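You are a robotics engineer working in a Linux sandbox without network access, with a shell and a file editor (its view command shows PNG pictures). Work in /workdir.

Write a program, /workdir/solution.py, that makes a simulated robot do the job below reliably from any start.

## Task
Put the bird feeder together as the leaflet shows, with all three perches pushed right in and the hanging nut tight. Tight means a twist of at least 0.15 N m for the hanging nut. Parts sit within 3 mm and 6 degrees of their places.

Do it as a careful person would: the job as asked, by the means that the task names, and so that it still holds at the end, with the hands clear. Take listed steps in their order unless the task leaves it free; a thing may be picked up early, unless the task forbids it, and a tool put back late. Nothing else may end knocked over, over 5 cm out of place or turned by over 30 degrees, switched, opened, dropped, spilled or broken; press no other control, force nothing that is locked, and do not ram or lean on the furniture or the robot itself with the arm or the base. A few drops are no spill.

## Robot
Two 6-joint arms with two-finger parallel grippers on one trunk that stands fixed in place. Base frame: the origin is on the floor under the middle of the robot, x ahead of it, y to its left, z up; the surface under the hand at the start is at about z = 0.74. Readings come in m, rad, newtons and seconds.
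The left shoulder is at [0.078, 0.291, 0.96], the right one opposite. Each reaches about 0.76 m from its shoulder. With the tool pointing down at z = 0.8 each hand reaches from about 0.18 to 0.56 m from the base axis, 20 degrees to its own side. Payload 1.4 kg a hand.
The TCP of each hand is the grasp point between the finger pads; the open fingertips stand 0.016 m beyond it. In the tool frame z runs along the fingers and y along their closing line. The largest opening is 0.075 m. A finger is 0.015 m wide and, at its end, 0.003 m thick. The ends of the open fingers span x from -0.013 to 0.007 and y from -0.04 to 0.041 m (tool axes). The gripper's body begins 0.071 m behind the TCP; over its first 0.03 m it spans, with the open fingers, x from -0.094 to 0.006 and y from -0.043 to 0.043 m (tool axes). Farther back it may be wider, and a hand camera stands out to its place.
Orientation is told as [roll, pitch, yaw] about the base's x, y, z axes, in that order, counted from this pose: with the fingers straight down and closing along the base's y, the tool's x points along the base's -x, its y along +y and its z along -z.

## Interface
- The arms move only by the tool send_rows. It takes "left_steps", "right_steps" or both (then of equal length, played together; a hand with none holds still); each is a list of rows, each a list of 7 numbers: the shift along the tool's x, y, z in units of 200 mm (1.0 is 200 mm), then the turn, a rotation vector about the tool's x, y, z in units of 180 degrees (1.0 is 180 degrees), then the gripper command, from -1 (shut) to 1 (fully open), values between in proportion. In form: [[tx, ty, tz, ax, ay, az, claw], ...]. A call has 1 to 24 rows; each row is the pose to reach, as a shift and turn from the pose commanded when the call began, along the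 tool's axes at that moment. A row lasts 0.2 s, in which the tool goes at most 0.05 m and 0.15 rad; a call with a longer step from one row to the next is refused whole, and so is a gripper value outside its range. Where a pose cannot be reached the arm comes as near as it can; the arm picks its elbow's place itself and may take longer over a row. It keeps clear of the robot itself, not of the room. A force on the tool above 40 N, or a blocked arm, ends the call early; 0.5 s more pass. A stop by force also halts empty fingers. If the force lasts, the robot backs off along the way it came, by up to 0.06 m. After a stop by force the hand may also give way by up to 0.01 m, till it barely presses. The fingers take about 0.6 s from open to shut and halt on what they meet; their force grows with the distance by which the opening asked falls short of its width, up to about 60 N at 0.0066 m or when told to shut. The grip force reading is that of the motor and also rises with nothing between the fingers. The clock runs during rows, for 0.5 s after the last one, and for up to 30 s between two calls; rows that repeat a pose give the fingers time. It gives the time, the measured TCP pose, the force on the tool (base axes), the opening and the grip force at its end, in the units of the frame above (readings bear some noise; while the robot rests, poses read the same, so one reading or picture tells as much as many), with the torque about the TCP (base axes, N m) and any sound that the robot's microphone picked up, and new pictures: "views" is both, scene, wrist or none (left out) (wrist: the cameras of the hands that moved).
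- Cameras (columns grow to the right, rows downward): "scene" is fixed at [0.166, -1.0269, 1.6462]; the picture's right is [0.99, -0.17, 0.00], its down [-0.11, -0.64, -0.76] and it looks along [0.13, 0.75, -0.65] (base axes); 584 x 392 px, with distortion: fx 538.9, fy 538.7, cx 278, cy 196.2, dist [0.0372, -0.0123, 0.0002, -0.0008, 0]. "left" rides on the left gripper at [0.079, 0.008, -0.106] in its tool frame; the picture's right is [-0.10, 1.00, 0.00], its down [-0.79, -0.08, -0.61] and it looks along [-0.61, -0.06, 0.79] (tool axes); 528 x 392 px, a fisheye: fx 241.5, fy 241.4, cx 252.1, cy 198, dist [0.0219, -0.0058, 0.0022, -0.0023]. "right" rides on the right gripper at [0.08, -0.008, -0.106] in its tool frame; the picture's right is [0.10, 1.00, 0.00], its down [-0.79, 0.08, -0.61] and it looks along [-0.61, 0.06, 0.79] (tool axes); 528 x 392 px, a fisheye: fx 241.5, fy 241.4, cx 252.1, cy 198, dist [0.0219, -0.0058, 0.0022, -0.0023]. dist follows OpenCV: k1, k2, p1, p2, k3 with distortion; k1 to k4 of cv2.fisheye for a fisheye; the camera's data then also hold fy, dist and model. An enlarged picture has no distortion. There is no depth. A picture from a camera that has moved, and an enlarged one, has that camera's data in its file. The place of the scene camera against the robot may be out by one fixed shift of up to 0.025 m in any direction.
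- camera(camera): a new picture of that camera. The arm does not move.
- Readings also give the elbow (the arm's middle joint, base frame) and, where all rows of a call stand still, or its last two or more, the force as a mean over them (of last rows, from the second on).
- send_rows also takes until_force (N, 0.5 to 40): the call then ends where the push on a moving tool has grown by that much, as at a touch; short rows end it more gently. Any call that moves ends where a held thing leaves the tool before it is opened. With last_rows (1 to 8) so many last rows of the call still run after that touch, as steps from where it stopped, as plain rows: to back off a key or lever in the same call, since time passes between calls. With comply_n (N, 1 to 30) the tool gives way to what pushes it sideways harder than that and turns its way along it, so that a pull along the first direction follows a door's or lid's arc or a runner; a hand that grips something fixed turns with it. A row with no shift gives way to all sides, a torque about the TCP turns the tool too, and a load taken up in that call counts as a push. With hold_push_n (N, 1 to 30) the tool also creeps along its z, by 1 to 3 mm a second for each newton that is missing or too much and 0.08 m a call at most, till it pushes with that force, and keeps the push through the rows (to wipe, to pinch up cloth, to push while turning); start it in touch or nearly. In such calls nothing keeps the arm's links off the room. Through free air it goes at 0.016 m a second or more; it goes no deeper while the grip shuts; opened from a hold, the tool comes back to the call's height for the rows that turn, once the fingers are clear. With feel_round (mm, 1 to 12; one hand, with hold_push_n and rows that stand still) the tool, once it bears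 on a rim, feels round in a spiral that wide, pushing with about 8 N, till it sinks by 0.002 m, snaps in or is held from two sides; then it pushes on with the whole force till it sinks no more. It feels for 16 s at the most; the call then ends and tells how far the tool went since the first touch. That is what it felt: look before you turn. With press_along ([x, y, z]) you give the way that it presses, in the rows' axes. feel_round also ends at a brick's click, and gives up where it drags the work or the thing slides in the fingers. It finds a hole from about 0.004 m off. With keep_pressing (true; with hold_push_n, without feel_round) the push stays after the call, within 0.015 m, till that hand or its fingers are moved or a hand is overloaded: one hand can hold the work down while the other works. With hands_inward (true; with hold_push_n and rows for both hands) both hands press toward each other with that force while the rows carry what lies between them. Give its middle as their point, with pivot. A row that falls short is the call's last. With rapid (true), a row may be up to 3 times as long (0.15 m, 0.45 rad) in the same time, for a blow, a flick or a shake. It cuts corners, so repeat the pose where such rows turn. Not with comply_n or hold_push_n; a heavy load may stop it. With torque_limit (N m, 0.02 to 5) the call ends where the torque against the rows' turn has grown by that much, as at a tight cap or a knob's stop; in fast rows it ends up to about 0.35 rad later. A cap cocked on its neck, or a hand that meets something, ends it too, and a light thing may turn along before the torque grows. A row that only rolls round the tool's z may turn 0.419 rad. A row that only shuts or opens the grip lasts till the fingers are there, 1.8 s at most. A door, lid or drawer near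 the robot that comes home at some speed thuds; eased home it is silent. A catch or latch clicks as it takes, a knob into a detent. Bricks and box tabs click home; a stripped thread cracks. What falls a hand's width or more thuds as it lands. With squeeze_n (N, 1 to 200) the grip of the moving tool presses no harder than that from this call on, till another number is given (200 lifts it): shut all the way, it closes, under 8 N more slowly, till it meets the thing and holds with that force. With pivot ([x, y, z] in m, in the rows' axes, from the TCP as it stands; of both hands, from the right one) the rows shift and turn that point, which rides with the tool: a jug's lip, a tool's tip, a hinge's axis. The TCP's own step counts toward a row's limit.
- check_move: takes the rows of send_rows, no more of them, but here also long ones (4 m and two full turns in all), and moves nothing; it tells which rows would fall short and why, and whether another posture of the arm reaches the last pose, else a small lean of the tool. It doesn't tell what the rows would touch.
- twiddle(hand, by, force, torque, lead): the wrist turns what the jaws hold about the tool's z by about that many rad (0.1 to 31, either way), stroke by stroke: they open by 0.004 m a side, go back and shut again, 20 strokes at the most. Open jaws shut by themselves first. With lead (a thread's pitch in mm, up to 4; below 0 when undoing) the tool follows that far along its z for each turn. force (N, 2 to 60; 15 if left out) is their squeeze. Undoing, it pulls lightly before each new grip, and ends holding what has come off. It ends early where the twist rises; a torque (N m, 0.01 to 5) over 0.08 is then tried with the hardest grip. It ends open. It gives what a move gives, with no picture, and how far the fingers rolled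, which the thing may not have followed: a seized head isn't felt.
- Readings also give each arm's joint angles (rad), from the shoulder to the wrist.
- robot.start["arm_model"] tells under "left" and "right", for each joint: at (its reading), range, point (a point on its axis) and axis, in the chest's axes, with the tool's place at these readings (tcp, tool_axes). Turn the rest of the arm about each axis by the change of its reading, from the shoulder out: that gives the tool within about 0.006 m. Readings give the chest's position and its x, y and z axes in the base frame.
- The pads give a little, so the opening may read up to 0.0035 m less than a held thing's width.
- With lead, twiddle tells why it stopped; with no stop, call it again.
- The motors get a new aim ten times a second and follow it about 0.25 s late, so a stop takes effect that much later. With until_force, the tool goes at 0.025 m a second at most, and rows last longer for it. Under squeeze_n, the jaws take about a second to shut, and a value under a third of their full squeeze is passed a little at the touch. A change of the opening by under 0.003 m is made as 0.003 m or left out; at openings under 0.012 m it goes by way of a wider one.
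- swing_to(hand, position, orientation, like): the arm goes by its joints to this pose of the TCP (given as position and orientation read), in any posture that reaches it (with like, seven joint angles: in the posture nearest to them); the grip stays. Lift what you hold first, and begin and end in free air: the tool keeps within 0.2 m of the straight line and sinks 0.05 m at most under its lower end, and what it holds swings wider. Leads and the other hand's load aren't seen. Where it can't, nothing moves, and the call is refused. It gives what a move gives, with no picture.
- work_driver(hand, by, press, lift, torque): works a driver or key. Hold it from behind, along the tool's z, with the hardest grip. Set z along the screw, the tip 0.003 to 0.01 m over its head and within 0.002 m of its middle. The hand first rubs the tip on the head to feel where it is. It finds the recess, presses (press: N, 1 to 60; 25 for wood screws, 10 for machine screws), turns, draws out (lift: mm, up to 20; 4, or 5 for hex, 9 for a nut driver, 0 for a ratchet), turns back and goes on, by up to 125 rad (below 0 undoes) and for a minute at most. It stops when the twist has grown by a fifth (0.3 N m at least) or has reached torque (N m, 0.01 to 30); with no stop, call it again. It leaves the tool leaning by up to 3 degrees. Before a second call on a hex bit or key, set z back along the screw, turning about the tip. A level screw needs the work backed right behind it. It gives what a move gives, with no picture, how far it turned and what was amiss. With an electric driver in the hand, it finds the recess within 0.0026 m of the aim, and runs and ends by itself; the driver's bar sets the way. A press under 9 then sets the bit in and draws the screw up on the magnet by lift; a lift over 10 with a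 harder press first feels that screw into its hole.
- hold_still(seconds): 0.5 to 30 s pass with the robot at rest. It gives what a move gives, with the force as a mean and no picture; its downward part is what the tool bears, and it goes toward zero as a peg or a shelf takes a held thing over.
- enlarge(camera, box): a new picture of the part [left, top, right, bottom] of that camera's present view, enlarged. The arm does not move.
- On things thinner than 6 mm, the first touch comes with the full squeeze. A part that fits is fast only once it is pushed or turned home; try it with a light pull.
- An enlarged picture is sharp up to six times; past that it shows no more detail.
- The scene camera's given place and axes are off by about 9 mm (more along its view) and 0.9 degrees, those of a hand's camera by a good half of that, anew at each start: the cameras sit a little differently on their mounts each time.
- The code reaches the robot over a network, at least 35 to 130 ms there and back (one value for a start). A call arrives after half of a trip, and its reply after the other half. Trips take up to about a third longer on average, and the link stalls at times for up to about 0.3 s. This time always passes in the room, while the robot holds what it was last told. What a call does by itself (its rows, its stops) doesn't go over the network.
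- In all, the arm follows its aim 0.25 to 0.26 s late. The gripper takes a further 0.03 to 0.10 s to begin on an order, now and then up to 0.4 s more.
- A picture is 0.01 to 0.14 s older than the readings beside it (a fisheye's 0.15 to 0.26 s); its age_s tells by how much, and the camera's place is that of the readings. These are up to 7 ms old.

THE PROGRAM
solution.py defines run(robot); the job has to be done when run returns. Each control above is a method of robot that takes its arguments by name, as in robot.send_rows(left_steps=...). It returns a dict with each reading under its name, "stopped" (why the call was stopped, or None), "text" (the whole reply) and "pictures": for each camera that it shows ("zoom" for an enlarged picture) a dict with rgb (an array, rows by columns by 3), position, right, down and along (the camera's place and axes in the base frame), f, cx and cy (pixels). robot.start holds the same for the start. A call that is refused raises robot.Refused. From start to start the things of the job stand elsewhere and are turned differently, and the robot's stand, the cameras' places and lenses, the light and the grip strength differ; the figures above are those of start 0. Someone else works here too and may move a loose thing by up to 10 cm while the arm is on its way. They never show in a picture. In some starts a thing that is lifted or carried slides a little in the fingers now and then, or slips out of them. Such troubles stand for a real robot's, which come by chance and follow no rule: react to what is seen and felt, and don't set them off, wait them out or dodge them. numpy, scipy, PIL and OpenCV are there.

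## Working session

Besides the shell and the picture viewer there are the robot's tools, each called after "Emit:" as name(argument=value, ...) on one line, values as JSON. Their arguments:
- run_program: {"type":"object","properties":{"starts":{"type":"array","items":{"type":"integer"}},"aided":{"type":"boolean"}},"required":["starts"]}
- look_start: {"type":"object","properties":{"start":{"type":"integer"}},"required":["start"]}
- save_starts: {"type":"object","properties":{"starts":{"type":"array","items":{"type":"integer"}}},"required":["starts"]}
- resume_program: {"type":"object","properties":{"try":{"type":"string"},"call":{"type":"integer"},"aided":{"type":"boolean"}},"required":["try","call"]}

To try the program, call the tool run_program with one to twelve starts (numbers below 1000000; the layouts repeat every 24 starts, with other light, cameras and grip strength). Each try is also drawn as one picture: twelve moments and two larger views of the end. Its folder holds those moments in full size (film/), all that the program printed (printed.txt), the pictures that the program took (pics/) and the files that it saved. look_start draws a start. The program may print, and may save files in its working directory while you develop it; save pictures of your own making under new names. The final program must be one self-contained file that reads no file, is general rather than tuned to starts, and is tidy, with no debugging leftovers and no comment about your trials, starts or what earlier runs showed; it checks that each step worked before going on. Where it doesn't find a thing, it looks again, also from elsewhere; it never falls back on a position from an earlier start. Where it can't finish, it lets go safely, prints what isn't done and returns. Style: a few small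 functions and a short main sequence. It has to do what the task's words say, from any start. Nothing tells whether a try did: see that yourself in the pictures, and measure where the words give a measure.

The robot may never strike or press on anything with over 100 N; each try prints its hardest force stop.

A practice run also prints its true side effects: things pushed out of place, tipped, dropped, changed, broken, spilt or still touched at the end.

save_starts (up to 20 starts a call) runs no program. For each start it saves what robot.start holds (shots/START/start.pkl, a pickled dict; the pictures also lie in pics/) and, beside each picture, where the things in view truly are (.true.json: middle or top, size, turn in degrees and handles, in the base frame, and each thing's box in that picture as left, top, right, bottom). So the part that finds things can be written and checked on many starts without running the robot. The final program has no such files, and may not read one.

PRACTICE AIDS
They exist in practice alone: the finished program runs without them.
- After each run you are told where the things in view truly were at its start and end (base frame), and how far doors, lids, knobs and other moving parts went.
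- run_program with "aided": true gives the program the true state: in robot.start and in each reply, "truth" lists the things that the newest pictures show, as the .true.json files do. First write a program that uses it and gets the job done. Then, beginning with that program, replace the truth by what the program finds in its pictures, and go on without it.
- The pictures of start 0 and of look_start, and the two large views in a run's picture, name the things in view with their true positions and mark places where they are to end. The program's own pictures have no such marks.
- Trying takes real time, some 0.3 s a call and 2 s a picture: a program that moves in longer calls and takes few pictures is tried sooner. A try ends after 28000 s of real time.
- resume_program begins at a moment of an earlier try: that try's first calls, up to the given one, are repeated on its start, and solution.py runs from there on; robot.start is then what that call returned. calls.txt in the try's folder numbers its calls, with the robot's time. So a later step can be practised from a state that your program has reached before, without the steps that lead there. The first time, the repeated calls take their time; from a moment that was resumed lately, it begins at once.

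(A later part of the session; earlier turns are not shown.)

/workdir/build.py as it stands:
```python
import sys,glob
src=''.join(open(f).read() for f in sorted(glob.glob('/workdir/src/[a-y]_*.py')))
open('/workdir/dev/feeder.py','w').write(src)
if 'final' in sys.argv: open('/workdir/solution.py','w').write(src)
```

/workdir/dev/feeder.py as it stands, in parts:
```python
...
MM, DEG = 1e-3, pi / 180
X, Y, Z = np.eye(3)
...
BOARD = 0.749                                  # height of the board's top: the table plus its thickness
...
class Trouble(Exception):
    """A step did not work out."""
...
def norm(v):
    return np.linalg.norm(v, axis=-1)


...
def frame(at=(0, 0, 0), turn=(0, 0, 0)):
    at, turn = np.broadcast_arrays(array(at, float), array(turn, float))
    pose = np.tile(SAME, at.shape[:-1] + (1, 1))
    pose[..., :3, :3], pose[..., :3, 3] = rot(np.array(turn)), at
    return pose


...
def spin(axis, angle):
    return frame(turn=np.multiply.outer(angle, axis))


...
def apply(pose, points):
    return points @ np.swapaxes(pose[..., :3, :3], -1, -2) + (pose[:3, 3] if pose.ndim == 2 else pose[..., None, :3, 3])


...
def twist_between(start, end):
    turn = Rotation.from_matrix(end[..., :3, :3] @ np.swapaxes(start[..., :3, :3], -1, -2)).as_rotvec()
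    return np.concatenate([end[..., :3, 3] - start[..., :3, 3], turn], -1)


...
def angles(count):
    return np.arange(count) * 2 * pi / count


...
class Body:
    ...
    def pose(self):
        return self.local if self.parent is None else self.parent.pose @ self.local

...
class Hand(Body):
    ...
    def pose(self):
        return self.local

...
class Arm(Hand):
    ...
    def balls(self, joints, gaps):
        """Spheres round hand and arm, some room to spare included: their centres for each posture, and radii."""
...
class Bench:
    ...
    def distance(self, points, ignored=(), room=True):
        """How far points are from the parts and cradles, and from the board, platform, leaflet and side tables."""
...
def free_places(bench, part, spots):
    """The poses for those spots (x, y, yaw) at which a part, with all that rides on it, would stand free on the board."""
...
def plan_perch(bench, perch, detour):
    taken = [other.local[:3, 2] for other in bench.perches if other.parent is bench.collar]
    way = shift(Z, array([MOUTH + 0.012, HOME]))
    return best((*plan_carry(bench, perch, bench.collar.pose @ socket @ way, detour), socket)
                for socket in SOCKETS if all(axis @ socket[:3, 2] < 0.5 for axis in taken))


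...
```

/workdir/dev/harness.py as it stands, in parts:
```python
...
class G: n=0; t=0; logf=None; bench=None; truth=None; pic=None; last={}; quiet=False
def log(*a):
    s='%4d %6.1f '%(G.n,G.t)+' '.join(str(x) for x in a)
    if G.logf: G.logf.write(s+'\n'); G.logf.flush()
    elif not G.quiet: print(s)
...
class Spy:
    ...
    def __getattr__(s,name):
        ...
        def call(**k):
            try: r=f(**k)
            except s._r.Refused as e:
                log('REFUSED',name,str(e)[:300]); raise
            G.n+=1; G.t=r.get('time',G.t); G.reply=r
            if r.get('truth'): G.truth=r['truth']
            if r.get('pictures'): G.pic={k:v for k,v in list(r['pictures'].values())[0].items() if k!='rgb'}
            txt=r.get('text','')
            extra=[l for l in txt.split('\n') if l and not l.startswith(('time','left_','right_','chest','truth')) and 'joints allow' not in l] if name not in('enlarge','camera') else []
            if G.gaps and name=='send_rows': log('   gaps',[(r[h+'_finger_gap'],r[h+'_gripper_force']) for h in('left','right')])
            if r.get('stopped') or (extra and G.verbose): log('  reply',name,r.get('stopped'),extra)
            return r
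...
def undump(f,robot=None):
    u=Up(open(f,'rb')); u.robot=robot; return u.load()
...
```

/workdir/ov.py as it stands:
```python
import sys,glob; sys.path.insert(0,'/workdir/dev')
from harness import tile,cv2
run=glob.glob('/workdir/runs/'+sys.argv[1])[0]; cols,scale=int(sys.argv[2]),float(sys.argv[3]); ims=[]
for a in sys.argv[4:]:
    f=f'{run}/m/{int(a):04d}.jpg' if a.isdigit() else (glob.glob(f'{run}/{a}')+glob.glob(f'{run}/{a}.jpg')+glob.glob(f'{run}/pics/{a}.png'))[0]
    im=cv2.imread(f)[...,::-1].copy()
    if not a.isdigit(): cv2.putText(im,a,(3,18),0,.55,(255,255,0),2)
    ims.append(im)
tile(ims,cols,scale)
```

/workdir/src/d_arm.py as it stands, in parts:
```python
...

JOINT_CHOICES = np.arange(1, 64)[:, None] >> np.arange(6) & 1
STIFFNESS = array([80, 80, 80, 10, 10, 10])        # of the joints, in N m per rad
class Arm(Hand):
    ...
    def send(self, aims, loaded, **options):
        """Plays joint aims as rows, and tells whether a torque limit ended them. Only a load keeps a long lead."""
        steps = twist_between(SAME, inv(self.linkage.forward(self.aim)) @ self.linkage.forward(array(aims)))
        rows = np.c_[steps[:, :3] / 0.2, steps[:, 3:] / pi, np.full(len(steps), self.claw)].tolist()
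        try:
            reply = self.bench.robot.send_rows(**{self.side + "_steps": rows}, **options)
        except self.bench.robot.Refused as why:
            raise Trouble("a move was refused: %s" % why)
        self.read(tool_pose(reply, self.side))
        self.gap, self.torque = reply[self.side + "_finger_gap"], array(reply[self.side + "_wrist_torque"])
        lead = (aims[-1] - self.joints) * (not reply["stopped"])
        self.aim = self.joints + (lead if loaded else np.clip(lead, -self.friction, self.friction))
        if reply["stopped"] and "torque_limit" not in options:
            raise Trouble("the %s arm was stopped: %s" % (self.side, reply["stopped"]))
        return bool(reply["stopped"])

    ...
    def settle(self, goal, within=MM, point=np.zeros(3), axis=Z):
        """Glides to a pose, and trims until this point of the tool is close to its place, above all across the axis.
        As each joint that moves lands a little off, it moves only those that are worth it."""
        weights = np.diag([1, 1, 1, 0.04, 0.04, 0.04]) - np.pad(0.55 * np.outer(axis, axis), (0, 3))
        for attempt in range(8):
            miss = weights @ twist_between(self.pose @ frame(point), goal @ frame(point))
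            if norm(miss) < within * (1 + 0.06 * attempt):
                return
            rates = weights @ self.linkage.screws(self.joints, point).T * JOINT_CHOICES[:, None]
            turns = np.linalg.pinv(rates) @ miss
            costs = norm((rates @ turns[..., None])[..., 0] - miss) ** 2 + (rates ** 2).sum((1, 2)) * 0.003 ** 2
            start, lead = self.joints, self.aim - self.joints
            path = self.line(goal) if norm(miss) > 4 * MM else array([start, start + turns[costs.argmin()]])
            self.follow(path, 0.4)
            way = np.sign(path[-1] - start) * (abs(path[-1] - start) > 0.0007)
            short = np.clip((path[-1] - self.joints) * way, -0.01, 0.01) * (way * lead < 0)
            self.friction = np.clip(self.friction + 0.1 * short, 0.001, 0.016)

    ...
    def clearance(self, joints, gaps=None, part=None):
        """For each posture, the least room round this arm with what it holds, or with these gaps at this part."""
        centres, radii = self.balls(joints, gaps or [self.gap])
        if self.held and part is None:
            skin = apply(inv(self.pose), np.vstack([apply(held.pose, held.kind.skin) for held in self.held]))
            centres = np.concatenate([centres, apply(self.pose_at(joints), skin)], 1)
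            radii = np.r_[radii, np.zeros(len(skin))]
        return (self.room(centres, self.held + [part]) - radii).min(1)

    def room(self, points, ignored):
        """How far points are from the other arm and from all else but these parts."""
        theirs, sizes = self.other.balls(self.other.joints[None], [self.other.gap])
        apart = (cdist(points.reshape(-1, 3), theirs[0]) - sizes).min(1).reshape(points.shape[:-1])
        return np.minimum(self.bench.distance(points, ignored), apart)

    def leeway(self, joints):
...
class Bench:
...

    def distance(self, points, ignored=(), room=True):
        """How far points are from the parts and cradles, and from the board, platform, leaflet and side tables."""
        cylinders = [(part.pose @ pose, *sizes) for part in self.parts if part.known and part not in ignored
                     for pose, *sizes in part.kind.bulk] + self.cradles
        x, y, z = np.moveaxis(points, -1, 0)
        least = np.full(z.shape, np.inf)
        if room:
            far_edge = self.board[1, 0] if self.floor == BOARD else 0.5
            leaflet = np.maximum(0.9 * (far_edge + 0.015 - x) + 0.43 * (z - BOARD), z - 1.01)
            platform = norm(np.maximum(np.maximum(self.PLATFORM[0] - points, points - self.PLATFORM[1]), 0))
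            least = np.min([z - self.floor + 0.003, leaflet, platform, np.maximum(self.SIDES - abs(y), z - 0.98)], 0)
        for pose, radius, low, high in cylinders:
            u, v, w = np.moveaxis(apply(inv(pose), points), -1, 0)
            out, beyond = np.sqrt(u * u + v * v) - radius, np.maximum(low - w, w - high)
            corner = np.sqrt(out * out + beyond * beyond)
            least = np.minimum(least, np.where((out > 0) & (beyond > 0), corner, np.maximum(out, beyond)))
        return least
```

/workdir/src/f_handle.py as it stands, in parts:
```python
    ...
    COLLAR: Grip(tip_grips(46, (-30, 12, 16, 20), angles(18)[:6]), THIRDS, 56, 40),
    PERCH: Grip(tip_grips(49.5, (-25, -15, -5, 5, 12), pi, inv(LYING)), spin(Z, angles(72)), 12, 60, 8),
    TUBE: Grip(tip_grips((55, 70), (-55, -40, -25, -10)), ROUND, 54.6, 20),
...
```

Emit:
run_program(starts=[10], aided=true)

```text
start 10: the program ran to its end; ended at 887 s after 657 calls; force stops 0; side effects: none; picture: runs/050_start10/film.png
truly, at the start (base frame, m): feeder dish middle [0.296, -0.017, 0.84], turned -62.0 degrees; seed cone middle [0.309, 0.268, 0.762], turned -158.0 degrees; port collar middle [0.485, 0.246, 0.778], turned -96.0 degrees; perch middle [0.325, -0.212, 0.763], turned -90.0 degrees; perch middle [0.325, -0.272, 0.763], turned -90.0 degrees; perch middle [0.325, -0.332, 0.763], turned -90.0 degrees; seed tube middle [0.472, 0.077, 0.791], turned 94.0 degrees; feeder roof middle [0.468, -0.202, 0.765], turned -17.0 degrees; hanging nut middle [0.437, -0.437, 0.758], turned 173.0 degrees; bird feeder parts board middle [0.395, -0.042, 0.751], turned -90.0 degrees
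truly, at the end (base frame, m): feeder dish middle [0.337, 0.185, 0.84], turned 99.0 degrees; seed cone middle [0.337, 0.185, 0.776], turned -27.0 degrees; port collar middle [0.334, 0.177, 0.792], turned -20.0 degrees; perch middle [0.325, -0.211, 0.763], turned -90.0 degrees; perch middle [0.325, -0.271, 0.763], turned -90.0 degrees; perch middle [0.375, -0.333, 0.755], turned -179.0 degrees; seed tube middle [0.472, 0.077, 0.791], turned 94.0 degrees; feeder roof middle [0.468, -0.202, 0.765], turned -17.0 degrees; hanging nut middle [0.436, -0.437, 0.758], turned 173.0 degrees; bird feeder parts board middle [0.395, -0.042, 0.751], turned -90.0 degrees
66 trouble with the cone: cannot see the cone
184 trouble with the perch: the left arm was stopped: stopped in row 5 (left hand): the arm was blocked (hand on something outside); the commanded pose is now the measured one
207 trouble with the perch: the left arm was stopped: stopped in row 5 (left hand): the arm was blocked (hand on something outside); the commanded pose is now the measured one
370 trouble with the perch: the perch does not go in
473 trouble with the perch: the perch does not go in
639 trouble with the perch: the perch does not go in
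640 not done: perch
```

```bash
cd /workdir; cat > sum.sh <<'EOF'
#!/bin/bash
# sum.sh RUNPREFIX : the steps and troubles of a run
for p in "$@"; do for d in /workdir/runs/$p*; do echo "== $d"; grep -E '!!|at \[|truth|perch out|> plan|set_down|sweep \[.|REFUSED|reply|END|Error|check_not|force' $d/log.txt | cut -c1-${W:-170} | awk '{$2="";print}'; done; done
EOF
chmod +x sum.sh; ./sum.sh 050
```

```text
== /workdir/runs/050_start10
6  > sweep ['dish']
18  > sweep ['roof', 'collar', 'cone', 'tube', 'perch', 'perch', 'perch', 'nut']
62  > sweep []
62  > plan cone left 0.46 0s
66  !! trouble with the cone: cannot see the cone
66  at [('attempt', 1625), ('stack', 1523), ('pick', 1292), ('grasp', 1275)]
77  > sweep ['cone']
82  > plan cone left 0.45 0s
117  truth [('dish', 0, 0, 0), ('cone', 1, 13, 0)]
126  > sweep []
126  > plan collar left 0.46 0s
164  truth [('dish', 0, 0, 0), ('cone', 0, 13, 0), ('coll', 9, 13, 0)]
173  > sweep []
173  > plan perch left 0.31 0s
184  reply send_rows stopped in row 5 (left hand): the arm was blocked (hand on something outside); the commanded pose is now the measured one ['stops so far: 1'
184  !! trouble with the perch: the left arm was stopped: stopped in row 5 (left hand): the arm was blocked (hand on something outside); the commanded pose is now
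184  at [('attempt', 1625), ('fit_perch', 1461), ('pick', 1292), ('grasp', 1276), ('settle', 785), ('follow', 758), ('send', 735)]
185  reply send_rows None ['stops so far: 1']
186  reply send_rows None ['stops so far: 1']
187  reply send_rows None ['stops so far: 1']
188  reply send_rows None ['stops so far: 1']
196  > sweep []
196  > plan perch left 0.27 0s
197  reply send_rows None ['stops so far: 1']
198  reply send_rows None ['stops so far: 1']
199  reply send_rows None ['stops so far: 1']
201  reply send_rows None ['stops so far: 1']
203  reply send_rows None ['stops so far: 1']
204  reply send_rows None ['stops so far: 1']
205  reply send_rows None ['stops so far: 1']
206  reply send_rows None ['stops so far: 1']
207  reply send_rows stopped in row 5 (left hand): the arm was blocked (hand on something outside); the commanded pose is now the measured one ['stops so far: 2'
207  !! trouble with the perch: the left arm was stopped: stopped in row 5 (left hand): the arm was blocked (hand on something outside); the commanded pose is now
207  at [('attempt', 1625), ('fit_perch', 1461), ('pick', 1292), ('grasp', 1276), ('settle', 785), ('follow', 758), ('send', 735)]
208  reply send_rows None ['stops so far: 2']
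209  reply send_rows None ['stops so far: 2']
210  reply send_rows None ['stops so far: 2']
211  reply send_rows None ['stops so far: 2']
218  > sweep []
219  reply send_rows None ['stops so far: 2']
220  reply send_rows None ['stops so far: 2']
222  reply send_rows None ['stops so far: 2']
224  reply send_rows None ['stops so far: 2']
225  reply send_rows None ['stops so far: 2']
226  reply send_rows None ['stops so far: 2']
227  reply send_rows None ['stops so far: 2']
228  reply send_rows None ['stops so far: 2']
229  reply send_rows None ['stops so far: 2']
230  > set_down left dish [0.34 0.19]
231  reply send_rows None ['stops so far: 2']
232  reply send_rows None ['stops so far: 2']
234  reply send_rows None ['stops so far: 2']
235  reply send_rows None ['stops so far: 2']
236  reply send_rows None ['stops so far: 2']
237  reply send_rows None ['stops so far: 2']
238  reply send_rows None ['stops so far: 2']
239  reply send_rows None ['stops so far: 2']
242  reply send_rows None ['stops so far: 2']
242  > plan perch right 0.47 206s
243  reply send_rows None ['stops so far: 2']
244  reply send_rows None ['stops so far: 2']
246  reply send_rows None ['stops so far: 2']
248  reply send_rows None ['stops so far: 2']
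249  reply send_rows None ['stops so far: 2']
250  reply send_rows None ['stops so far: 2']
251  reply send_rows None ['stops so far: 2']
252  reply send_rows None ['stops so far: 2']
254  reply send_rows None ['stops so far: 2']
255  reply send_rows None ['stops so far: 2']
258  reply send_rows None ['stops so far: 2']
259  reply send_rows None ['stops so far: 2']
260  reply send_rows None ['stops so far: 2']
261  reply send_rows None ['stops so far: 2']
262  reply send_rows None ['stops so far: 2']
263  reply send_rows None ['stops so far: 2']
267  reply send_rows None ['stops so far: 2']
268  reply send_rows None ['stops so far: 2']
269  reply send_rows None ['stops so far: 2']
270  reply send_rows None ['stops so far: 2']
271  reply send_rows None ['stops so far: 2']
272  reply send_rows None ['stops so far: 2']
273  reply send_rows None ['stops so far: 2']
274  reply send_rows None ['stops so far: 2']
275  reply send_rows None ['stops so far: 2']
276  reply send_rows None ['stops so far: 2']
277  reply send_rows None ['stops so far: 2']
278  reply send_rows None ['stops so far: 2']
279  reply send_rows None ['stops so far: 2']
283  reply send_rows None ['stops so far: 2']
284  reply send_rows None ['left hand out of reach, approached as far as the arm can: row 10 (row 10: the arm would meet the other arm; short by 0.014 m and 0.08
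288  reply send_rows None ['stops so far: 2']
289  reply send_rows None ['stops so far: 2']
290  reply send_rows None ['stops so far: 2']
291  reply send_rows None ['right hand out of reach, approached as far as the arm can: row 1 (row 1: the arm would meet the other arm; short by 0.006 m and 0.017
292  reply send_rows None ['stops so far: 2']
293  reply send_rows None ['stops so far: 2']
294  reply send_rows None ['stops so far: 2']
295  reply send_rows None ['stops so far: 2']
296  reply send_rows None ['right hand out of reach, approached as far as the arm can: row 1 (row 1: the arm would meet the other arm; short by 0.007 m and 0.017
297  reply send_rows None ['right hand out of reach, approached as far as the arm can: row 1 (row 1: the arm would meet the other arm; short by 0.007 m and 0.017
298  reply send_rows None ['right hand out of reach, approached as far as the arm can: row 2 (row 2: the arm would meet the other arm; short by 0.004 m and 0.017
299  reply send_rows None ['right hand out of reach, approached as far as the arm can: row 2 (row 2: the arm would meet the other arm; short by 0.004 m and 0.017
300  reply send_rows None ['right hand out of reach, approached as far as the arm can: row 2 (row 2: the arm would meet the other arm; short by 0.003 m and 0.017
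301  reply send_rows None ['right hand out of reach, approached as far as the arm can: row 2 (row 2: the arm would meet the other arm; short by 0.004 m and 0.017
302  reply send_rows None ['right hand out of reach, approached as far as the arm can: row 3 (row 3: the arm would meet the other arm; short by 0.004 m and 0.017
303  reply send_rows None ['stops so far: 2']
304  reply send_rows None ['stops so far: 2']
311  reply send_rows None ['right hand out of reach, approached as far as the arm can: row 1 (row 1: the arm would meet the other arm; short by 0.008 m and 0.017
312  reply send_rows None ['right hand out of reach, approached as far as the arm can: row 1 (row 1: the arm would meet the other arm; short by 0.009 m and 0.0 r
313  reply send_rows None ['right hand out of reach, approached as far as the arm can: row 1 (row 1: the arm would meet the other arm; short by 0.009 m and 0.0 r
314  reply send_rows None ['right hand out of reach, approached as far as the arm can: row 1 (row 1: the arm would meet the other arm; short by 0.011 m and 0.0 r
315  reply send_rows None ['right hand out of reach, approached as far as the arm can: row 1 (row 1: the arm would meet the other arm; short by 0.009 m and 0.0 r
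316  reply send_rows None ['right hand out of reach, approached as far as the arm can: row 1 (row 1: the arm would meet the other arm; short by 0.01 m and 0.0 ra
317  reply send_rows None ['right hand out of reach, approached as far as the arm can: row 1 (row 1: the arm would meet the other arm; short by 0.009 m and 0.0 r
318  reply send_rows None ['right hand out of reach, approached as far as the arm can: row 1 (row 1: the arm would meet the other arm; short by 0.011 m and 0.0 r
319  reply send_rows None ['right hand out of reach, approached as far as the arm can: row 2 (row 2: the arm would meet the other arm; short by 0.003 m and 0.0 r
320  reply send_rows None ['right hand out of reach, approached as far as the arm can: row 1 (row 1: the arm would meet the other arm; short by 0.006 m and 0.0 r
321  reply send_rows None ['right hand out of reach, approached as far as the arm can: row 1 (row 1: the arm would meet the other arm; short by 0.006 m and 0.0 r
322  reply send_rows None ['right hand out of reach, approached as far as the arm can: row 1 (row 1: the arm would meet the other arm; short by 0.006 m and 0.0 r
323  reply send_rows None ['right hand out of reach, approached as far as the arm can: row 1 (row 1: the arm would meet the other arm; short by 0.006 m and 0.0 r
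324  reply send_rows None ['right hand out of reach, approached as far as the arm can: row 1 (row 1: the arm would meet the other arm; short by 0.007 m and 0.0 r
325  reply send_rows None ['right hand out of reach, approached as far as the arm can: row 1 (row 1: the arm would meet the other arm; short by 0.005 m and 0.0 r
326  reply send_rows None ['right hand out of reach, approached as far as the arm can: row 1 (row 1: the arm would meet the other arm; short by 0.005 m and 0.0 r
327  reply send_rows None ['right hand out of reach, approached as far as the arm can: row 1 (row 1: the arm would meet the other arm; short by 0.005 m and 0.017
334  reply send_rows None ['stops so far: 2']
335  reply send_rows None ['left hand out of reach, approached as far as the arm can: row 1 (row 1: the arm would meet the other arm; short by 0.008 m and 0.052
339  reply send_rows None ['right hand out of reach, approached as far as the arm can: row 1 (row 1: the arm would meet the other arm; short by 0.009 m and 0.0 r
340  reply send_rows None ['right hand out of reach, approached as far as the arm can: row 1 (row 1: the arm would meet the other arm; short by 0.008 m and 0.0 r
341  reply send_rows None ['right hand out of reach, approached as far as the arm can: row 1 (row 1: the arm would meet the other arm; short by 0.008 m and 0.0 r
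342  reply send_rows None ['right hand out of reach, approached as far as the arm can: row 1 (row 1: the arm would meet the other arm; short by 0.007 m and 0.0 r
343  reply send_rows None ['right hand out of reach, approached as far as the arm can: row 1 (row 1: the arm would meet the other arm; short by 0.007 m and 0.0 r
344  reply send_rows None ['right hand out of reach, approached as far as the arm can: row 1 (row 1: the arm would meet the other arm; short by 0.009 m and 0.0 r
345  reply send_rows None ['right hand out of reach, approached as far as the arm can: row 1 (row 1: the arm would meet the other arm; short by 0.007 m and 0.0 r
346  reply send_rows None ['right hand out of reach, approached as far as the arm can: row 1 (row 1: the arm would meet the other arm; short by 0.008 m and 0.0 r
347  reply send_rows None ['right hand out of reach, approached as far as the arm can: row 2 (row 2: the arm would meet the other arm; short by 0.003 m and 0.0 r
348  reply send_rows None ['right hand out of reach, approached as far as the arm can: row 1 (row 1: the arm would meet the other arm; short by 0.004 m and 0.0 r
349  reply send_rows None ['stops so far: 2']
350  reply send_rows None ['right hand out of reach, approached as far as the arm can: row 1 (row 1: the arm would meet the other arm; short by 0.004 m and 0.0 r
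351  reply send_rows None ['right hand out of reach, approached as far as the arm can: row 1 (row 1: the arm would meet the other arm; short by 0.004 m and 0.0 r
352  reply send_rows None ['right hand out of reach, approached as far as the arm can: row 2 (row 2: the arm would meet the other arm; short by 0.003 m and 0.0 r
353  reply send_rows None ['stops so far: 2']
354  reply send_rows None ['right hand out of reach, approached as far as the arm can: row 1 (row 1: the arm would meet the other arm; short by 0.003 m and 0.0 r
355  reply send_rows None ['stops so far: 2']
362  reply send_rows None ['right hand out of reach, approached as far as the arm can: row 1 (row 1: the arm would meet the other arm; short by 0.01 m and 0.052
363  reply send_rows None ['right hand out of reach, approached as far as the arm can: row 1 (row 1: the arm would meet the other arm; short by 0.005 m and 0.017
364  reply send_rows None ['stops so far: 2']
365  reply send_rows None ['stops so far: 2']
366  reply send_rows None ['stops so far: 2']
367  reply send_rows None ['stops so far: 2']
368  reply send_rows None ['stops so far: 2']
369  reply send_rows None ['stops so far: 2']
370  reply send_rows None ['right hand out of reach, approached as far as the arm can: row 5 (row 5: the arm would meet the other arm; short by 0.004 m and 0.035
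370  !! trouble with the perch: the perch does not go in
370  at [('attempt', 1625), ('fit_perch', 1467), ('enter', 1437)]
370  > set_down right perch [ 0.37 -0.33]
371  reply send_rows None ['stops so far: 2']
373  reply send_rows None ['stops so far: 2']
374  reply send_rows None ['stops so far: 2']
375  reply send_rows None ['stops so far: 2']
376  reply send_rows None ['stops so far: 2']
377  reply send_rows None ['stops so far: 2']
378  reply send_rows None ['stops so far: 2']
380  reply send_rows None ['stops so far: 2']
381  reply send_rows None ['stops so far: 2']
388  > sweep []
388  > plan perch right 0.48 0s
389  reply send_rows None ['stops so far: 2']
390  reply send_rows None ['stops so far: 2']
392  reply send_rows None ['stops so far: 2']
394  reply send_rows None ['stops so far: 2']
395  reply send_rows None ['stops so far: 2']
396  reply send_rows None ['stops so far: 2']
397  reply send_rows None ['stops so far: 2']
398  reply send_rows None ['stops so far: 2']
400  reply send_rows None ['stops so far: 2']
401  reply send_rows None ['stops so far: 2']
404  reply send_rows None ['stops so far: 2']
405  reply send_rows None ['stops so far: 2']
406  reply send_rows None ['stops so far: 2']
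410  reply send_rows None ['stops so far: 2']
411  reply send_rows None ['stops so far: 2']
412  reply send_rows None ['stops so far: 2']
413  reply send_rows None ['stops so far: 2']
414  reply send_rows None ['stops so far: 2']
415  reply send_rows None ['stops so far: 2']
416  reply send_rows None ['stops so far: 2']
417  reply send_rows None ['stops so far: 2']
418  reply send_rows None ['stops so far: 2']
419  reply send_rows None ['stops so far: 2']
420  reply send_rows None ['stops so far: 2']
421  reply send_rows None ['stops so far: 2']
425  reply send_rows None ['stops so far: 2']
426  reply send_rows None ['left hand out of reach, approached as far as the arm can: row 10 (row 10: the arm would meet the other arm; short by 0.011 m and 0.07
429  reply send_rows None ['stops so far: 2']
430  reply send_rows None ['right hand out of reach, approached as far as the arm can: row 1 (row 1: the arm would meet the other arm; short by 0.005 m and 0.035
431  reply send_rows None ['stops so far: 2']
432  reply send_rows None ['right hand out of reach, approached as far as the arm can: row 1 (row 1: the arm would meet the other arm; short by 0.005 m and 0.0 r
433  reply send_rows None ['stops so far: 2']
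439  reply send_rows None ['right hand out of reach, approached as far as the arm can: row 1 (row 1: the arm would meet the other arm; short by 0.003 m and 0.0 r
440  reply send_rows None ['stops so far: 2']
446  reply send_rows None ['stops so far: 2']
447  reply send_rows None ['stops so far: 2']
451  reply send_rows None ['stops so far: 2']
452  reply send_rows None ['stops so far: 2']
453  reply send_rows None ['stops so far: 2']
454  reply send_rows None ['stops so far: 2']
455  reply send_rows None ['stops so far: 2']
456  reply send_rows None ['stops so far: 2']
457  reply send_rows None ['stops so far: 2']
458  reply send_rows None ['stops so far: 2']
459  reply send_rows None ['stops so far: 2']
460  reply send_rows None ['stops so far: 2']
461  reply send_rows None ['stops so far: 2']
462  reply send_rows None ['stops so far: 2']
469  reply send_rows None ['stops so far: 2']
470  reply send_rows None ['stops so far: 2']
471  reply send_rows None ['stops so far: 2']
472  reply send_rows None ['stops so far: 2']
473  reply send_rows None ['stops so far: 2']
473  !! trouble with the perch: the perch does not go in
473  at [('attempt', 1625), ('fit_perch', 1467), ('enter', 1437)]
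473  > set_down right perch [ 0.37 -0.33]
474  reply send_rows None ['stops so far: 2']
475  reply send_rows None ['stops so far: 2']
477  reply send_rows None ['stops so far: 2']
478  reply send_rows None ['stops so far: 2']
479  reply send_rows None ['stops so far: 2']
480  reply send_rows None ['stops so far: 2']
481  reply send_rows None ['stops so far: 2']
483  reply send_rows None ['stops so far: 2']
484  reply send_rows None ['stops so far: 2']
491  > sweep []
492  reply send_rows None ['stops so far: 2']
493  reply send_rows None ['stops so far: 2']
495  reply send_rows None ['stops so far: 2']
497  reply send_rows None ['stops so far: 2']
498  reply send_rows None ['stops so far: 2']
499  reply send_rows None ['stops so far: 2']
500  > set_down right perch [ 0.39 -0.37]
501  reply send_rows None ['stops so far: 2']
502  reply send_rows None ['stops so far: 2']
504  reply send_rows None ['stops so far: 2']
505  reply send_rows None ['stops so far: 2']
506  reply send_rows None ['stops so far: 2']
507  reply send_rows None ['stops so far: 2']
508  reply send_rows None ['stops so far: 2']
510  reply send_rows None ['stops so far: 2']
510  > plan perch right 0.41 235s
511  reply send_rows None ['stops so far: 2']
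512  reply send_rows None ['stops so far: 2']
514  reply send_rows None ['stops so far: 2']
516  reply send_rows None ['stops so far: 2']
517  reply send_rows None ['stops so far: 2']
518  reply send_rows None ['stops so far: 2']
519  reply send_rows None ['stops so far: 2']
520  reply send_rows None ['stops so far: 2']
521  reply send_rows None ['stops so far: 2']
523  reply send_rows None ['stops so far: 2']
524  reply send_rows None ['stops so far: 2']
527  reply send_rows None ['stops so far: 2']
528  reply send_rows None ['stops so far: 2']
529  reply send_rows None ['stops so far: 2']
533  reply send_rows None ['stops so far: 2']
534  reply send_rows None ['stops so far: 2']
535  reply send_rows None ['stops so far: 2']
536  reply send_rows None ['stops so far: 2']
537  reply send_rows None ['stops so far: 2']
538  reply send_rows None ['stops so far: 2']
539  reply send_rows None ['stops so far: 2']
540  reply send_rows None ['stops so far: 2']
541  reply send_rows None ['stops so far: 2']
542  reply send_rows None ['stops so far: 2']
543  reply send_rows None ['stops so far: 2']
544  reply send_rows None ['stops so far: 2']
545  reply send_rows None ['stops so far: 2']
546  reply send_rows None ['stops so far: 2']
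547  reply send_rows None ['stops so far: 2']
551  reply send_rows None ['stops so far: 2']
552  reply send_rows None ['left hand out of reach, approached as far as the arm can: row 13 (row 13: the arm would meet the other arm; short by 0.01 m and 0.07
556  reply send_rows None ['stops so far: 2']
557  reply send_rows None ['stops so far: 2']
558  reply send_rows None ['stops so far: 2']
559  reply send_rows None ['stops so far: 2']
560  reply send_rows None ['stops so far: 2']
561  reply send_rows None ['stops so far: 2']
562  reply send_rows None ['stops so far: 2']
563  reply send_rows None ['stops so far: 2']
564  reply send_rows None ['right hand out of reach, approached as far as the arm can: row 4 (row 4: the arm would meet the other arm; short by 0.003 m and 0.017
565  reply send_rows None ['right hand out of reach, approached as far as the arm can: row 2 (row 2: the arm would meet the other arm; short by 0.006 m and 0.017
566  reply send_rows None ['right hand out of reach, approached as far as the arm can: row 1 (row 1: the arm would meet the other arm; short by 0.007 m and 0.035
567  reply send_rows None ['right hand out of reach, approached as far as the arm can: row 1 (row 1: the arm would meet the other arm; short by 0.004 m and 0.035
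568  reply send_rows None ['right hand out of reach, approached as far as the arm can: row 1 (row 1: the arm would meet the other arm; short by 0.005 m and 0.035
569  reply send_rows None ['right hand out of reach, approached as far as the arm can: row 1 (row 1: the arm would meet the other arm; short by 0.006 m and 0.035
570  reply send_rows None ['right hand out of reach, approached as far as the arm can: row 1 (row 1: the arm would meet the other arm; short by 0.005 m and 0.035
571  reply send_rows None ['right hand out of reach, approached as far as the arm can: row 1 (row 1: the arm would meet the other arm; short by 0.006 m and 0.035
572  reply send_rows None ['right hand out of reach, approached as far as the arm can: row 1 (row 1: the arm would meet the other arm; short by 0.006 m and 0.035
573  reply send_rows None ['right hand out of reach, approached as far as the arm can: row 1 (row 1: the arm would meet the other arm; short by 0.007 m and 0.035
580  reply send_rows None ['stops so far: 2']
581  reply send_rows None ['stops so far: 2']
582  reply send_rows None ['stops so far: 2']
583  reply send_rows None ['stops so far: 2']
584  reply send_rows None ['stops so far: 2']
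585  reply send_rows None ['stops so far: 2']
586  reply send_rows None ['stops so far: 2']
587  reply send_rows None ['stops so far: 2']
588  reply send_rows None ['right hand out of reach, approached as far as the arm can: row 1 (row 1: the arm would meet the other arm; short by 0.003 m and 0.017
589  reply send_rows None ['right hand out of reach, approached as far as the arm can: row 1 (row 1: the arm would meet the other arm; short by 0.004 m and 0.017
590  reply send_rows None ['right hand out of reach, approached as far as the arm can: row 1 (row 1: the arm would meet the other arm; short by 0.004 m and 0.017
591  reply send_rows None ['right hand out of reach, approached as far as the arm can: row 1 (row 1: the arm would meet the other arm; short by 0.003 m and 0.017
592  reply send_rows None ['right hand out of reach, approached as far as the arm can: row 1 (row 1: the arm would meet the other arm; short by 0.004 m and 0.017
593  reply send_rows None ['right hand out of reach, approached as far as the arm can: row 1 (row 1: the arm would meet the other arm; short by 0.003 m and 0.017
594  reply send_rows None ['right hand out of reach, approached as far as the arm can: row 1 (row 1: the arm would meet the other arm; short by 0.004 m and 0.017
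595  reply send_rows None ['right hand out of reach, approached as far as the arm can: row 1 (row 1: the arm would meet the other arm; short by 0.003 m and 0.017
596  reply send_rows None ['right hand out of reach, approached as far as the arm can: row 1 (row 1: the arm would meet the other arm; short by 0.004 m and 0.017
603  reply send_rows None ['stops so far: 2']
604  reply send_rows None ['left hand out of reach, approached as far as the arm can: row 1 (row 1: the arm would meet the other arm; short by 0.008 m and 0.052
608  reply send_rows None ['right hand out of reach, approached as far as the arm can: row 1 (row 1: the arm would meet the other arm; short by 0.007 m and 0.035
609  reply send_rows None ['stops so far: 2']
610  reply send_rows None ['stops so far: 2']
611  reply send_rows None ['stops so far: 2']
612  reply send_rows None ['stops so far: 2']
613  reply send_rows None ['right hand out of reach, approached as far as the arm can: row 1 (row 1: the arm would meet the other arm; short by 0.004 m and 0.017
614  reply send_rows None ['stops so far: 2']
615  reply send_rows None ['stops so far: 2']
616  reply send_rows None ['right hand out of reach, approached as far as the arm can: row 1 (row 1: the arm would meet the other arm; short by 0.006 m and 0.017
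617  reply send_rows None ['right hand out of reach, approached as far as the arm can: row 1 (row 1: the arm would meet the other arm; short by 0.005 m and 0.017
618  reply send_rows None ['right hand out of reach, approached as far as the arm can: row 1 (row 1: the arm would meet the other arm; short by 0.004 m and 0.017
619  reply send_rows None ['right hand out of reach, approached as far as the arm can: row 1 (row 1: the arm would meet the other arm; short by 0.004 m and 0.017
620  reply send_rows None ['right hand out of reach, approached as far as the arm can: row 1 (row 1: the arm would meet the other arm; short by 0.006 m and 0.017
621  reply send_rows None ['right hand out of reach, approached as far as the arm can: row 1 (row 1: the arm would meet the other arm; short by 0.004 m and 0.017
622  reply send_rows None ['right hand out of reach, approached as far as the arm can: row 1 (row 1: the arm would meet the other arm; short by 0.005 m and 0.017
623  reply send_rows None ['right hand out of reach, approached as far as the arm can: row 1 (row 1: the arm would meet the other arm; short by 0.004 m and 0.017
624  reply send_rows None ['right hand out of reach, approached as far as the arm can: row 1 (row 1: the arm would meet the other arm; short by 0.004 m and 0.017
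631  reply send_rows None ['stops so far: 2']
632  reply send_rows None ['stops so far: 2']
633  reply send_rows None ['stops so far: 2']
634  reply send_rows None ['stops so far: 2']
635  reply send_rows None ['right hand out of reach, approached as far as the arm can: row 2 (row 2: the arm would meet the other arm; short by 0.003 m and 0.017
636  reply send_rows None ['stops so far: 2']
637  reply send_rows None ['stops so far: 2']
638  reply send_rows None ['stops so far: 2']
639  reply send_rows None ['right hand out of reach, approached as far as the arm can: row 1 (row 1: the arm would meet the other arm; short by 0.006 m and 0.0 r
639  !! trouble with the perch: the perch does not go in
639  at [('attempt', 1625), ('fit_perch', 1467), ('enter', 1437)]
640  truth [('dish', 0, 0, 0), ('cone', 0, 13, 0), ('coll', 9, 13, 0)]
640  !! not done: perch
640  > set_down right perch [ 0.39 -0.37]
641  reply send_rows None ['right hand out of reach, approached as far as the arm can: row 1 (row 1: the arm would meet the other arm; short by 0.007 m and 0.035
642  reply send_rows None ['right hand out of reach, approached as far as the arm can: row 6 (row 6: the arm would meet the other arm; short by 0.01 m and 0.087
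644  reply send_rows None ['stops so far: 2']
645  reply send_rows None ['stops so far: 2']
646  reply send_rows None ['stops so far: 2']
647  reply send_rows None ['stops so far: 2']
648  reply send_rows None ['stops so far: 2']
649  reply send_rows None ['stops so far: 2']
650  reply send_rows None ['stops so far: 2']
651  reply send_rows None ['stops so far: 2']
652  reply send_rows None ['stops so far: 2']
653  reply send_rows None ['stops so far: 2']
654  reply send_rows None ['stops so far: 2']
656  reply send_rows None ['stops so far: 2']
657  reply send_rows None ['stops so far: 2']
657  END 1971s
```

```bash
cd /workdir; cat > sum.sh <<'EOF'
#!/bin/bash
# sum.sh RUNPREFIX : the steps and troubles of a run
for p in "$@"; do for d in /workdir/runs/$p*; do echo "== $(basename $d)"; grep -E '!!|at \[|truth|perch out|> plan|set_down|sweep \[.[a-z]|REFUSED|reply|END|Error|check_not|force' $d/log.txt | grep -v "None \['stops so far" | awk '{$2=""; k=$3 $4 $5 $6 $7; if(k!=p || $3!="reply")print; p=k}' | cut -c1-${W:-150} | head -${N:-45}; done; done
EOF
sed -i "s/'chest','truth'))/'chest','truth','stops so far'))/" dev/harness.py
sed -n '/^ 173 /,/^ 188 /p' runs/050*/log.txt | cut -c1-170 | head -20; cat > /tmp/t.py <<'EOF'
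import sys; sys.path.insert(0,'/workdir/dev')
from harness import *
for n in (181,182,183,287,306):
    try: b,side,i,ref,a=undump(f'/workdir/runs/050_start10/m/{n:04d}.pkl')
    except Exception: continue
    l,r=b.arms; (cl,rl),(cr,rr)=[(a.balls(a.joints[None],[a.gap])) for a in b.arms]
    d=cdist(cl[0],cr[0])-rl[:,None]-rr; i,j=np.unravel_index(d.argmin(),d.shape); print(n,'arm-arm %.0f'%(d.min()*1e3),i,j,len(rl),cl[0,i],cr[0,j],l.joints,r.joints)
    dd=b.distance(cl[0],[])-rl; print('   left room',np.argsort(dd)[:4],np.sort(dd)[:4]*1e3,'links',dd[-9:]*1e3)
EOF
python3 /tmp/t.py; ls runs/050*/film
```

```text
 173  230.6 see R nut ok agree 0.82 chi 1.9 size 75 [-0.2  0.1  0.  -0.1 -0.5 -0.2] 0.4s
 173  230.6 > sweep []
 173  230.6 > plan perch left 0.31 0s
 173  230.6 > grasp left perch
 177  243.8 see L perch ok agree 0.88 chi 18.3 size 196 [-4.7 -3.6  0.7  0.1  0.7 -0.2] 0.3s
 179  246.1 see L perch ok agree 0.80 chi 2.4 size 200 [-0.8 -0.8  0.4 -0.1 -0.   0. ] 0.2s
 184  255.2   reply send_rows stopped in row 5 (left hand): the arm was blocked (hand on something outside); the commanded pose is now the measured one ['stops so far: 1'
 184  255.2 !! trouble with the perch: the left arm was stopped: stopped in row 5 (left hand): the arm was blocked (hand on something outside); the commanded pose is now 
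 184  255.2    at [('attempt', 1625), ('fit_perch', 1461), ('pick', 1292), ('grasp', 1276), ('settle', 785), ('follow', 758), ('send', 735)]
 185  256.7   reply send_rows None ['stops so far: 1']
 186  258.5   reply send_rows None ['stops so far: 1']
 187  263.6   reply send_rows None ['stops so far: 1']
 188  264.8   reply send_rows None ['stops so far: 1']
287 arm-arm 32 43 50 53 [0.33 0.17 1.03] [0.29 0.07 1.04] [0.04 0.28 1.84 0.94 1.33 1.  ] [ 1.01  0.78  1.49  0.61  1.52 -0.22]
   left room [5 1 7 3] [42.26 42.46 42.52 42.58] links [157.01 198.33 213.01 215.25 217.48 196.01 182.16 131.71 212.12]
306 arm-arm 25 43 50 53 [0.33 0.17 1.03] [0.3  0.07 1.04] [0.04 0.28 1.84 0.94 1.33 1.  ] [ 1.01  0.81  1.44  0.68  1.52 -0.22]
   left room [5 1 7 3] [42.26 42.46 42.52 42.58] links [157.01 198.33 213.01 215.25 217.48 196.01 182.16 131.71 212.12]
00_0s.png
01_37s.png
02_79s.png
03_101s.png
04_142s.png
05_203s.png
06_280s.png
07_418s.png
08_574s.png
09_687s.png
10_803s.png
11_887s.png
```

```bash
cd /workdir; cat > /tmp/t.py <<'EOF'
import sys; sys.path.insert(0,'/workdir/dev')
from harness import *
b,side,i,ref,a=undump(f'/workdir/runs/050_start10/m/0179.pkl'); l=b.left; p=b.belief.bodies[i]
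cl,rl=l.balls(l.joints[None],[l.gap]); dd=b.distance(cl[0],[p])-rl; print(l.joints,l.pose,p.pose[:3,3],'\n   left room',np.argsort(dd)[:4],np.sort(dd)[:4]*1e3,'links',dd[-9:]*1e3); print(cl[0,-9:]); print(l.values[3:15]/DEG, l.values[:3])
print([(q.middle*1e3).round(1) for q in b.perches])
EOF
python3 /tmp/t.py; sed -n '175,186p' runs/050*/calls.txt; sed -n '/^ 196 /,/^ 207 /p' runs/050*/log.txt | grep see | cut -c1-170; python3 ov.py '050*' 3 .6 177 179 202 >/dev/null 2>&1 || python3 ov.py '050*' 2 .6 177 179
```

```text
[1.1  1.25 0.88 0.22 1.46 1.27] [[-0.97 -0.    0.26  0.31]
 [-0.18  0.71 -0.68 -0.33]
 [-0.18 -0.7  -0.69  0.79]
 [ 0.    0.    0.    1.  ]] [ 0.37 -0.33  0.76] 
   left room [43  1  3  0] [ 6.71  8.93 14.75 15.68] links [141.38 126.53 125.79  78.88  50.27  55.18  90.56  74.58 102.27]
[[ 0.33 -0.25  0.96]
 [ 0.3  -0.18  1.  ]
 [ 0.18  0.06  1.04]
 [ 0.21  0.    1.02]
 [ 0.23 -0.05  1.  ]
 [ 0.26 -0.1   0.98]
 [ 0.29 -0.16  0.97]
 [ 0.1   0.21  0.99]
 [ 0.14  0.13  1.02]]
[ 0.28 -0.76 -0.02 -1.6   1.76 -0.99  0.    1.72  0.35  6.48  3.72 -0.  ] [-0. -0.  0.]
[array([ 328.8, -329.4,  764.2]), array([ 329.4, -209.7,  763.3]), array([ 328.5, -270. ,  765.7])]
175 242.6 s send_rows
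176 243.8 s send_rows
177 243.9 s enlarge
178 246.1 s send_rows
179 246.2 s enlarge
180 248.1 s send_rows
181 249.8 s send_rows
182 251.4 s send_rows
183 253.0 s send_rows
184 255.2 s send_rows
185 256.7 s send_rows
186 258.5 s send_rows
 196  264.8 see R nut ok agree 0.83 chi 3.6 size 75 [ 0.   0.2 -0.  -0.  -0.4 -0.2] 0.3s
 200  277.3 see L perch ok agree 0.86 chi 7.2 size 200 [-2.6 -1.9  0.5 -0.1  0.4  0. ] 0.2s
 202  279.5 see L perch ok agree 0.70 chi 8.4 size 200 [-2.2 -0.4 -0.5  0.   0.2  0.1] 0.1s
```

View /workdir/runs/050_start10/film/06_280s.png

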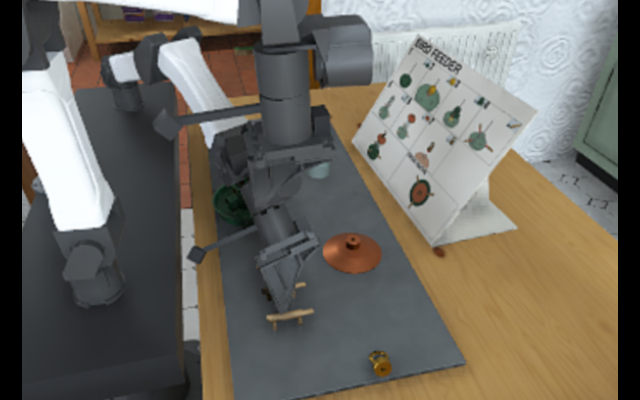

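```bash
cd /workdir; cat > /tmp/t.py <<'EOF'
import sys; sys.path.insert(0,'/workdir/dev')
from harness import *
import cProfile,pstats
b=undump('/workdir/runs/050_start10/ck_s2.pkl')[0]; G.bench=b
dice=np.random.default_rng(0); spots=dice.uniform([b.board[0,0],-.35,-pi],[b.board[1,0],.35,pi],(900,3))
def f():
    here=b.dish.local
    for goal in free_places(b,b.dish,spots)[:40]:
        b.dish.local=goal; plan_perch(b,b.perches[0],.15)
    b.dish.local=here
p=cProfile.Profile(); t=time.time(); p.runcall(f); print(time.time()-t); import io; s=io.StringIO(); pstats.Stats(p,stream=s).sort_stats('cumtime').print_stats(16); print('\n'.join(l[:130] for l in s.getvalue().split('\n')[6:26]))
EOF
python3 /tmp/t.py; OMP_NUM_THREADS=1 OPENBLAS_NUM_THREADS=1 python3 /tmp/t.py | head -1; python3 -c "import scipy,numpy;print(scipy.__version__,numpy.__version__)"
```

```text
8.66708254814148
        1    0.000    0.000    8.667    8.667 /tmp/t.py:6(f)
       40    0.000    0.000    7.795    0.195 /workdir/dev/feeder.py:1450(plan_perch)
   280/40    0.000    0.000    7.787    0.195 /workdir/dev/feeder.py:1243(best)
   299/40    0.001    0.000    7.787    0.195 {built-in method builtins.max}
      160    0.002    0.000    7.787    0.049 /workdir/dev/feeder.py:1453(<genexpr>)
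      120    0.007    0.000    7.784    0.065 /workdir/dev/feeder.py:1248(plan_carry)
      364    0.036    0.000    7.762    0.021 /workdir/dev/feeder.py:1232(rate_ways)
      364    0.050    0.000    7.726    0.021 /workdir/dev/feeder.py:843(rate)
      515    0.011    0.000    5.506    0.011 /workdir/dev/feeder.py:807(clearance)
      515    0.305    0.001    4.734    0.009 /workdir/dev/feeder.py:816(room)
      516    1.551    0.003    3.902    0.008 /workdir/dev/feeder.py:936(distance)
      364    0.037    0.000    1.993    0.005 /workdir/dev/feeder.py:451(joints_for)
    17895    1.804    0.000    1.862    0.000 /workdir/dev/feeder.py:72(apply)
     1394    0.021    0.000    1.573    0.001 /workdir/dev/feeder.py:445(bias)
     1394    0.012    0.000    1.552    0.001 /workdir/dev/feeder.py:442(load)
     1394    0.475    0.000    1.540    0.001 /workdir/dev/feeder.py:413(screws)



7.580884695053101
1.16.1 2.3.5
```

```bash
cd /workdir; cat > /tmp/e.py <<'EOF'
import sys; sys.path.insert(0,'dev'); from ed import *
D='src/d_arm.py'
cut(D,'    def distance(self',None,'''    def distance(self, points, ignored=(), room=True):
        """How far points are from the parts and cradles, and from the board, platform, leaflet and side tables.
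        Long distances come out too short."""
        cylinders = [(part.pose @ pose, *sizes) for part in self.parts if part.known and part not in ignored
                     for pose, *sizes in part.kind.bulk] + self.cradles
        shape, points = points.shape[:-1], points.reshape(-1, 3)
        x, y, z = points.T
        least = np.full(len(points), np.inf)
        if room:
            far_edge = self.board[1, 0] if self.floor == BOARD else 0.5
            leaflet = np.maximum(0.9 * (far_edge + 0.015 - x) + 0.43 * (z - BOARD), z - 1.01)
            platform = norm(points - np.clip(points, *self.PLATFORM))
            sides = np.maximum(self.SIDES - abs(y), z - 0.98)
            least = np.min([z - self.floor + 0.0015, leaflet, platform, sides], 0)
        for pose, radius, low, high in cylinders:
            away = cdist(apply(pose, Z[None] * (low + high) / 2), points)[0] - np.hypot(radius, (high - low) / 2)
            near = np.flatnonzero(away < np.minimum(least, 0.075))
            u, v, w = apply(inv(pose), points[near]).T
            out, beyond = np.hypot(u, v) - radius, np.maximum(low - w, w - high)
            away[near] = np.where((out > 0) & (beyond > 0), np.hypot(out, beyond), np.maximum(out, beyond))
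            least = np.minimum(least, away)
        return least.reshape(shape)
''')
sub(D,'''        apart = (cdist(points.reshape(-1, 3), theirs[0]) - sizes).min(1).reshape(points.shape[:-1])
        return np.minimum(self.bench.distance(points, ignored), apart)
''','''        apart = (cdist(theirs[0], points.reshape(-1, 3)) - sizes[:, None]).min(0).reshape(points.shape[:-1])
        return np.minimum(self.bench.distance(points, ignored), apart - spare)
''','def room(self, points, ignored):','def room(self, points, ignored, spare=0.0):','self.room(centres, self.held + [part])','self.room(centres, self.held + [part], ARMS_APART)',
'''JOINT_CHOICES =''','''ARMS_APART = 0.035                                 # the robot itself keeps its arms about this far from each other
JOINT_CHOICES =''',
'''        for attempt in range(8):
''','''        stuck = 0
        for attempt in range(8):
''','''            if norm(miss) < within * (1 + 0.06 * attempt):
''','''            if norm(miss) < within * (1 + 0.06 * attempt) or stuck == 2:
''','''            way = np.sign(path[-1] - start)''','''            left = weights @ twist_between(self.pose @ frame(point), goal @ frame(point))
            stuck = (stuck + 1) * (left @ miss > 0.7 * miss @ miss)
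            way = np.sign(path[-1] - start)''',
'''        if reply["stopped"] and "torque_limit" not in options:
''','''        if "meet the other arm" in reply["text"]:
            raise Trouble("the arms are in each other's way")
        if reply["stopped"] and "torque_limit" not in options:
''')
F='src/f_handle.py'
sub(F,'spin(Z, angles(72))','spin(Z, angles(36))','[:200]','[:120]','(40, 3)','(25, 3)')
EOF
python3 /tmp/e.py && python3 build.py; python3 /tmp/t.py | head -18
```

```text
5.285869121551514
        1    0.000    0.000    5.286    5.286 /tmp/t.py:6(f)
       40    0.000    0.000    5.096    0.127 /workdir/dev/feeder.py:1461(plan_perch)
   280/40    0.001    0.000    5.089    0.127 /workdir/dev/feeder.py:1254(best)
   347/40    0.002    0.000    5.089    0.127 {built-in method builtins.max}
      160    0.002    0.000    5.089    0.032 /workdir/dev/feeder.py:1464(<genexpr>)
      120    0.006    0.000    5.085    0.042 /workdir/dev/feeder.py:1259(plan_carry)
      448    0.023    0.000    5.062    0.011 /workdir/dev/feeder.py:1243(rate_ways)
      448    0.044    0.000    5.039    0.011 /workdir/dev/feeder.py:849(rate)
      550    0.008    0.000    3.397    0.006 /workdir/dev/feeder.py:813(clearance)
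      550    0.174    0.000    2.763    0.005 /workdir/dev/feeder.py:822(room)
      551    0.866    0.002    1.959    0.004 /workdir/dev/feeder.py:942(distance)
      201    0.001    0.000    1.854    0.009 /workdir/dev/feeder.py:1269(<genexpr>)
      448    0.024    0.000    1.455    0.003 /workdir/dev/feeder.py:451(joints_for)
     1548    0.018    0.000    1.134    0.001 /workdir/dev/feeder.py:445(bias)
     1548    0.010    0.000    1.117    0.001 /workdir/dev/feeder.py:442(load)
     1548    0.296    0.000    1.106    0.001 /workdir/dev/feeder.py:413(screws)
```

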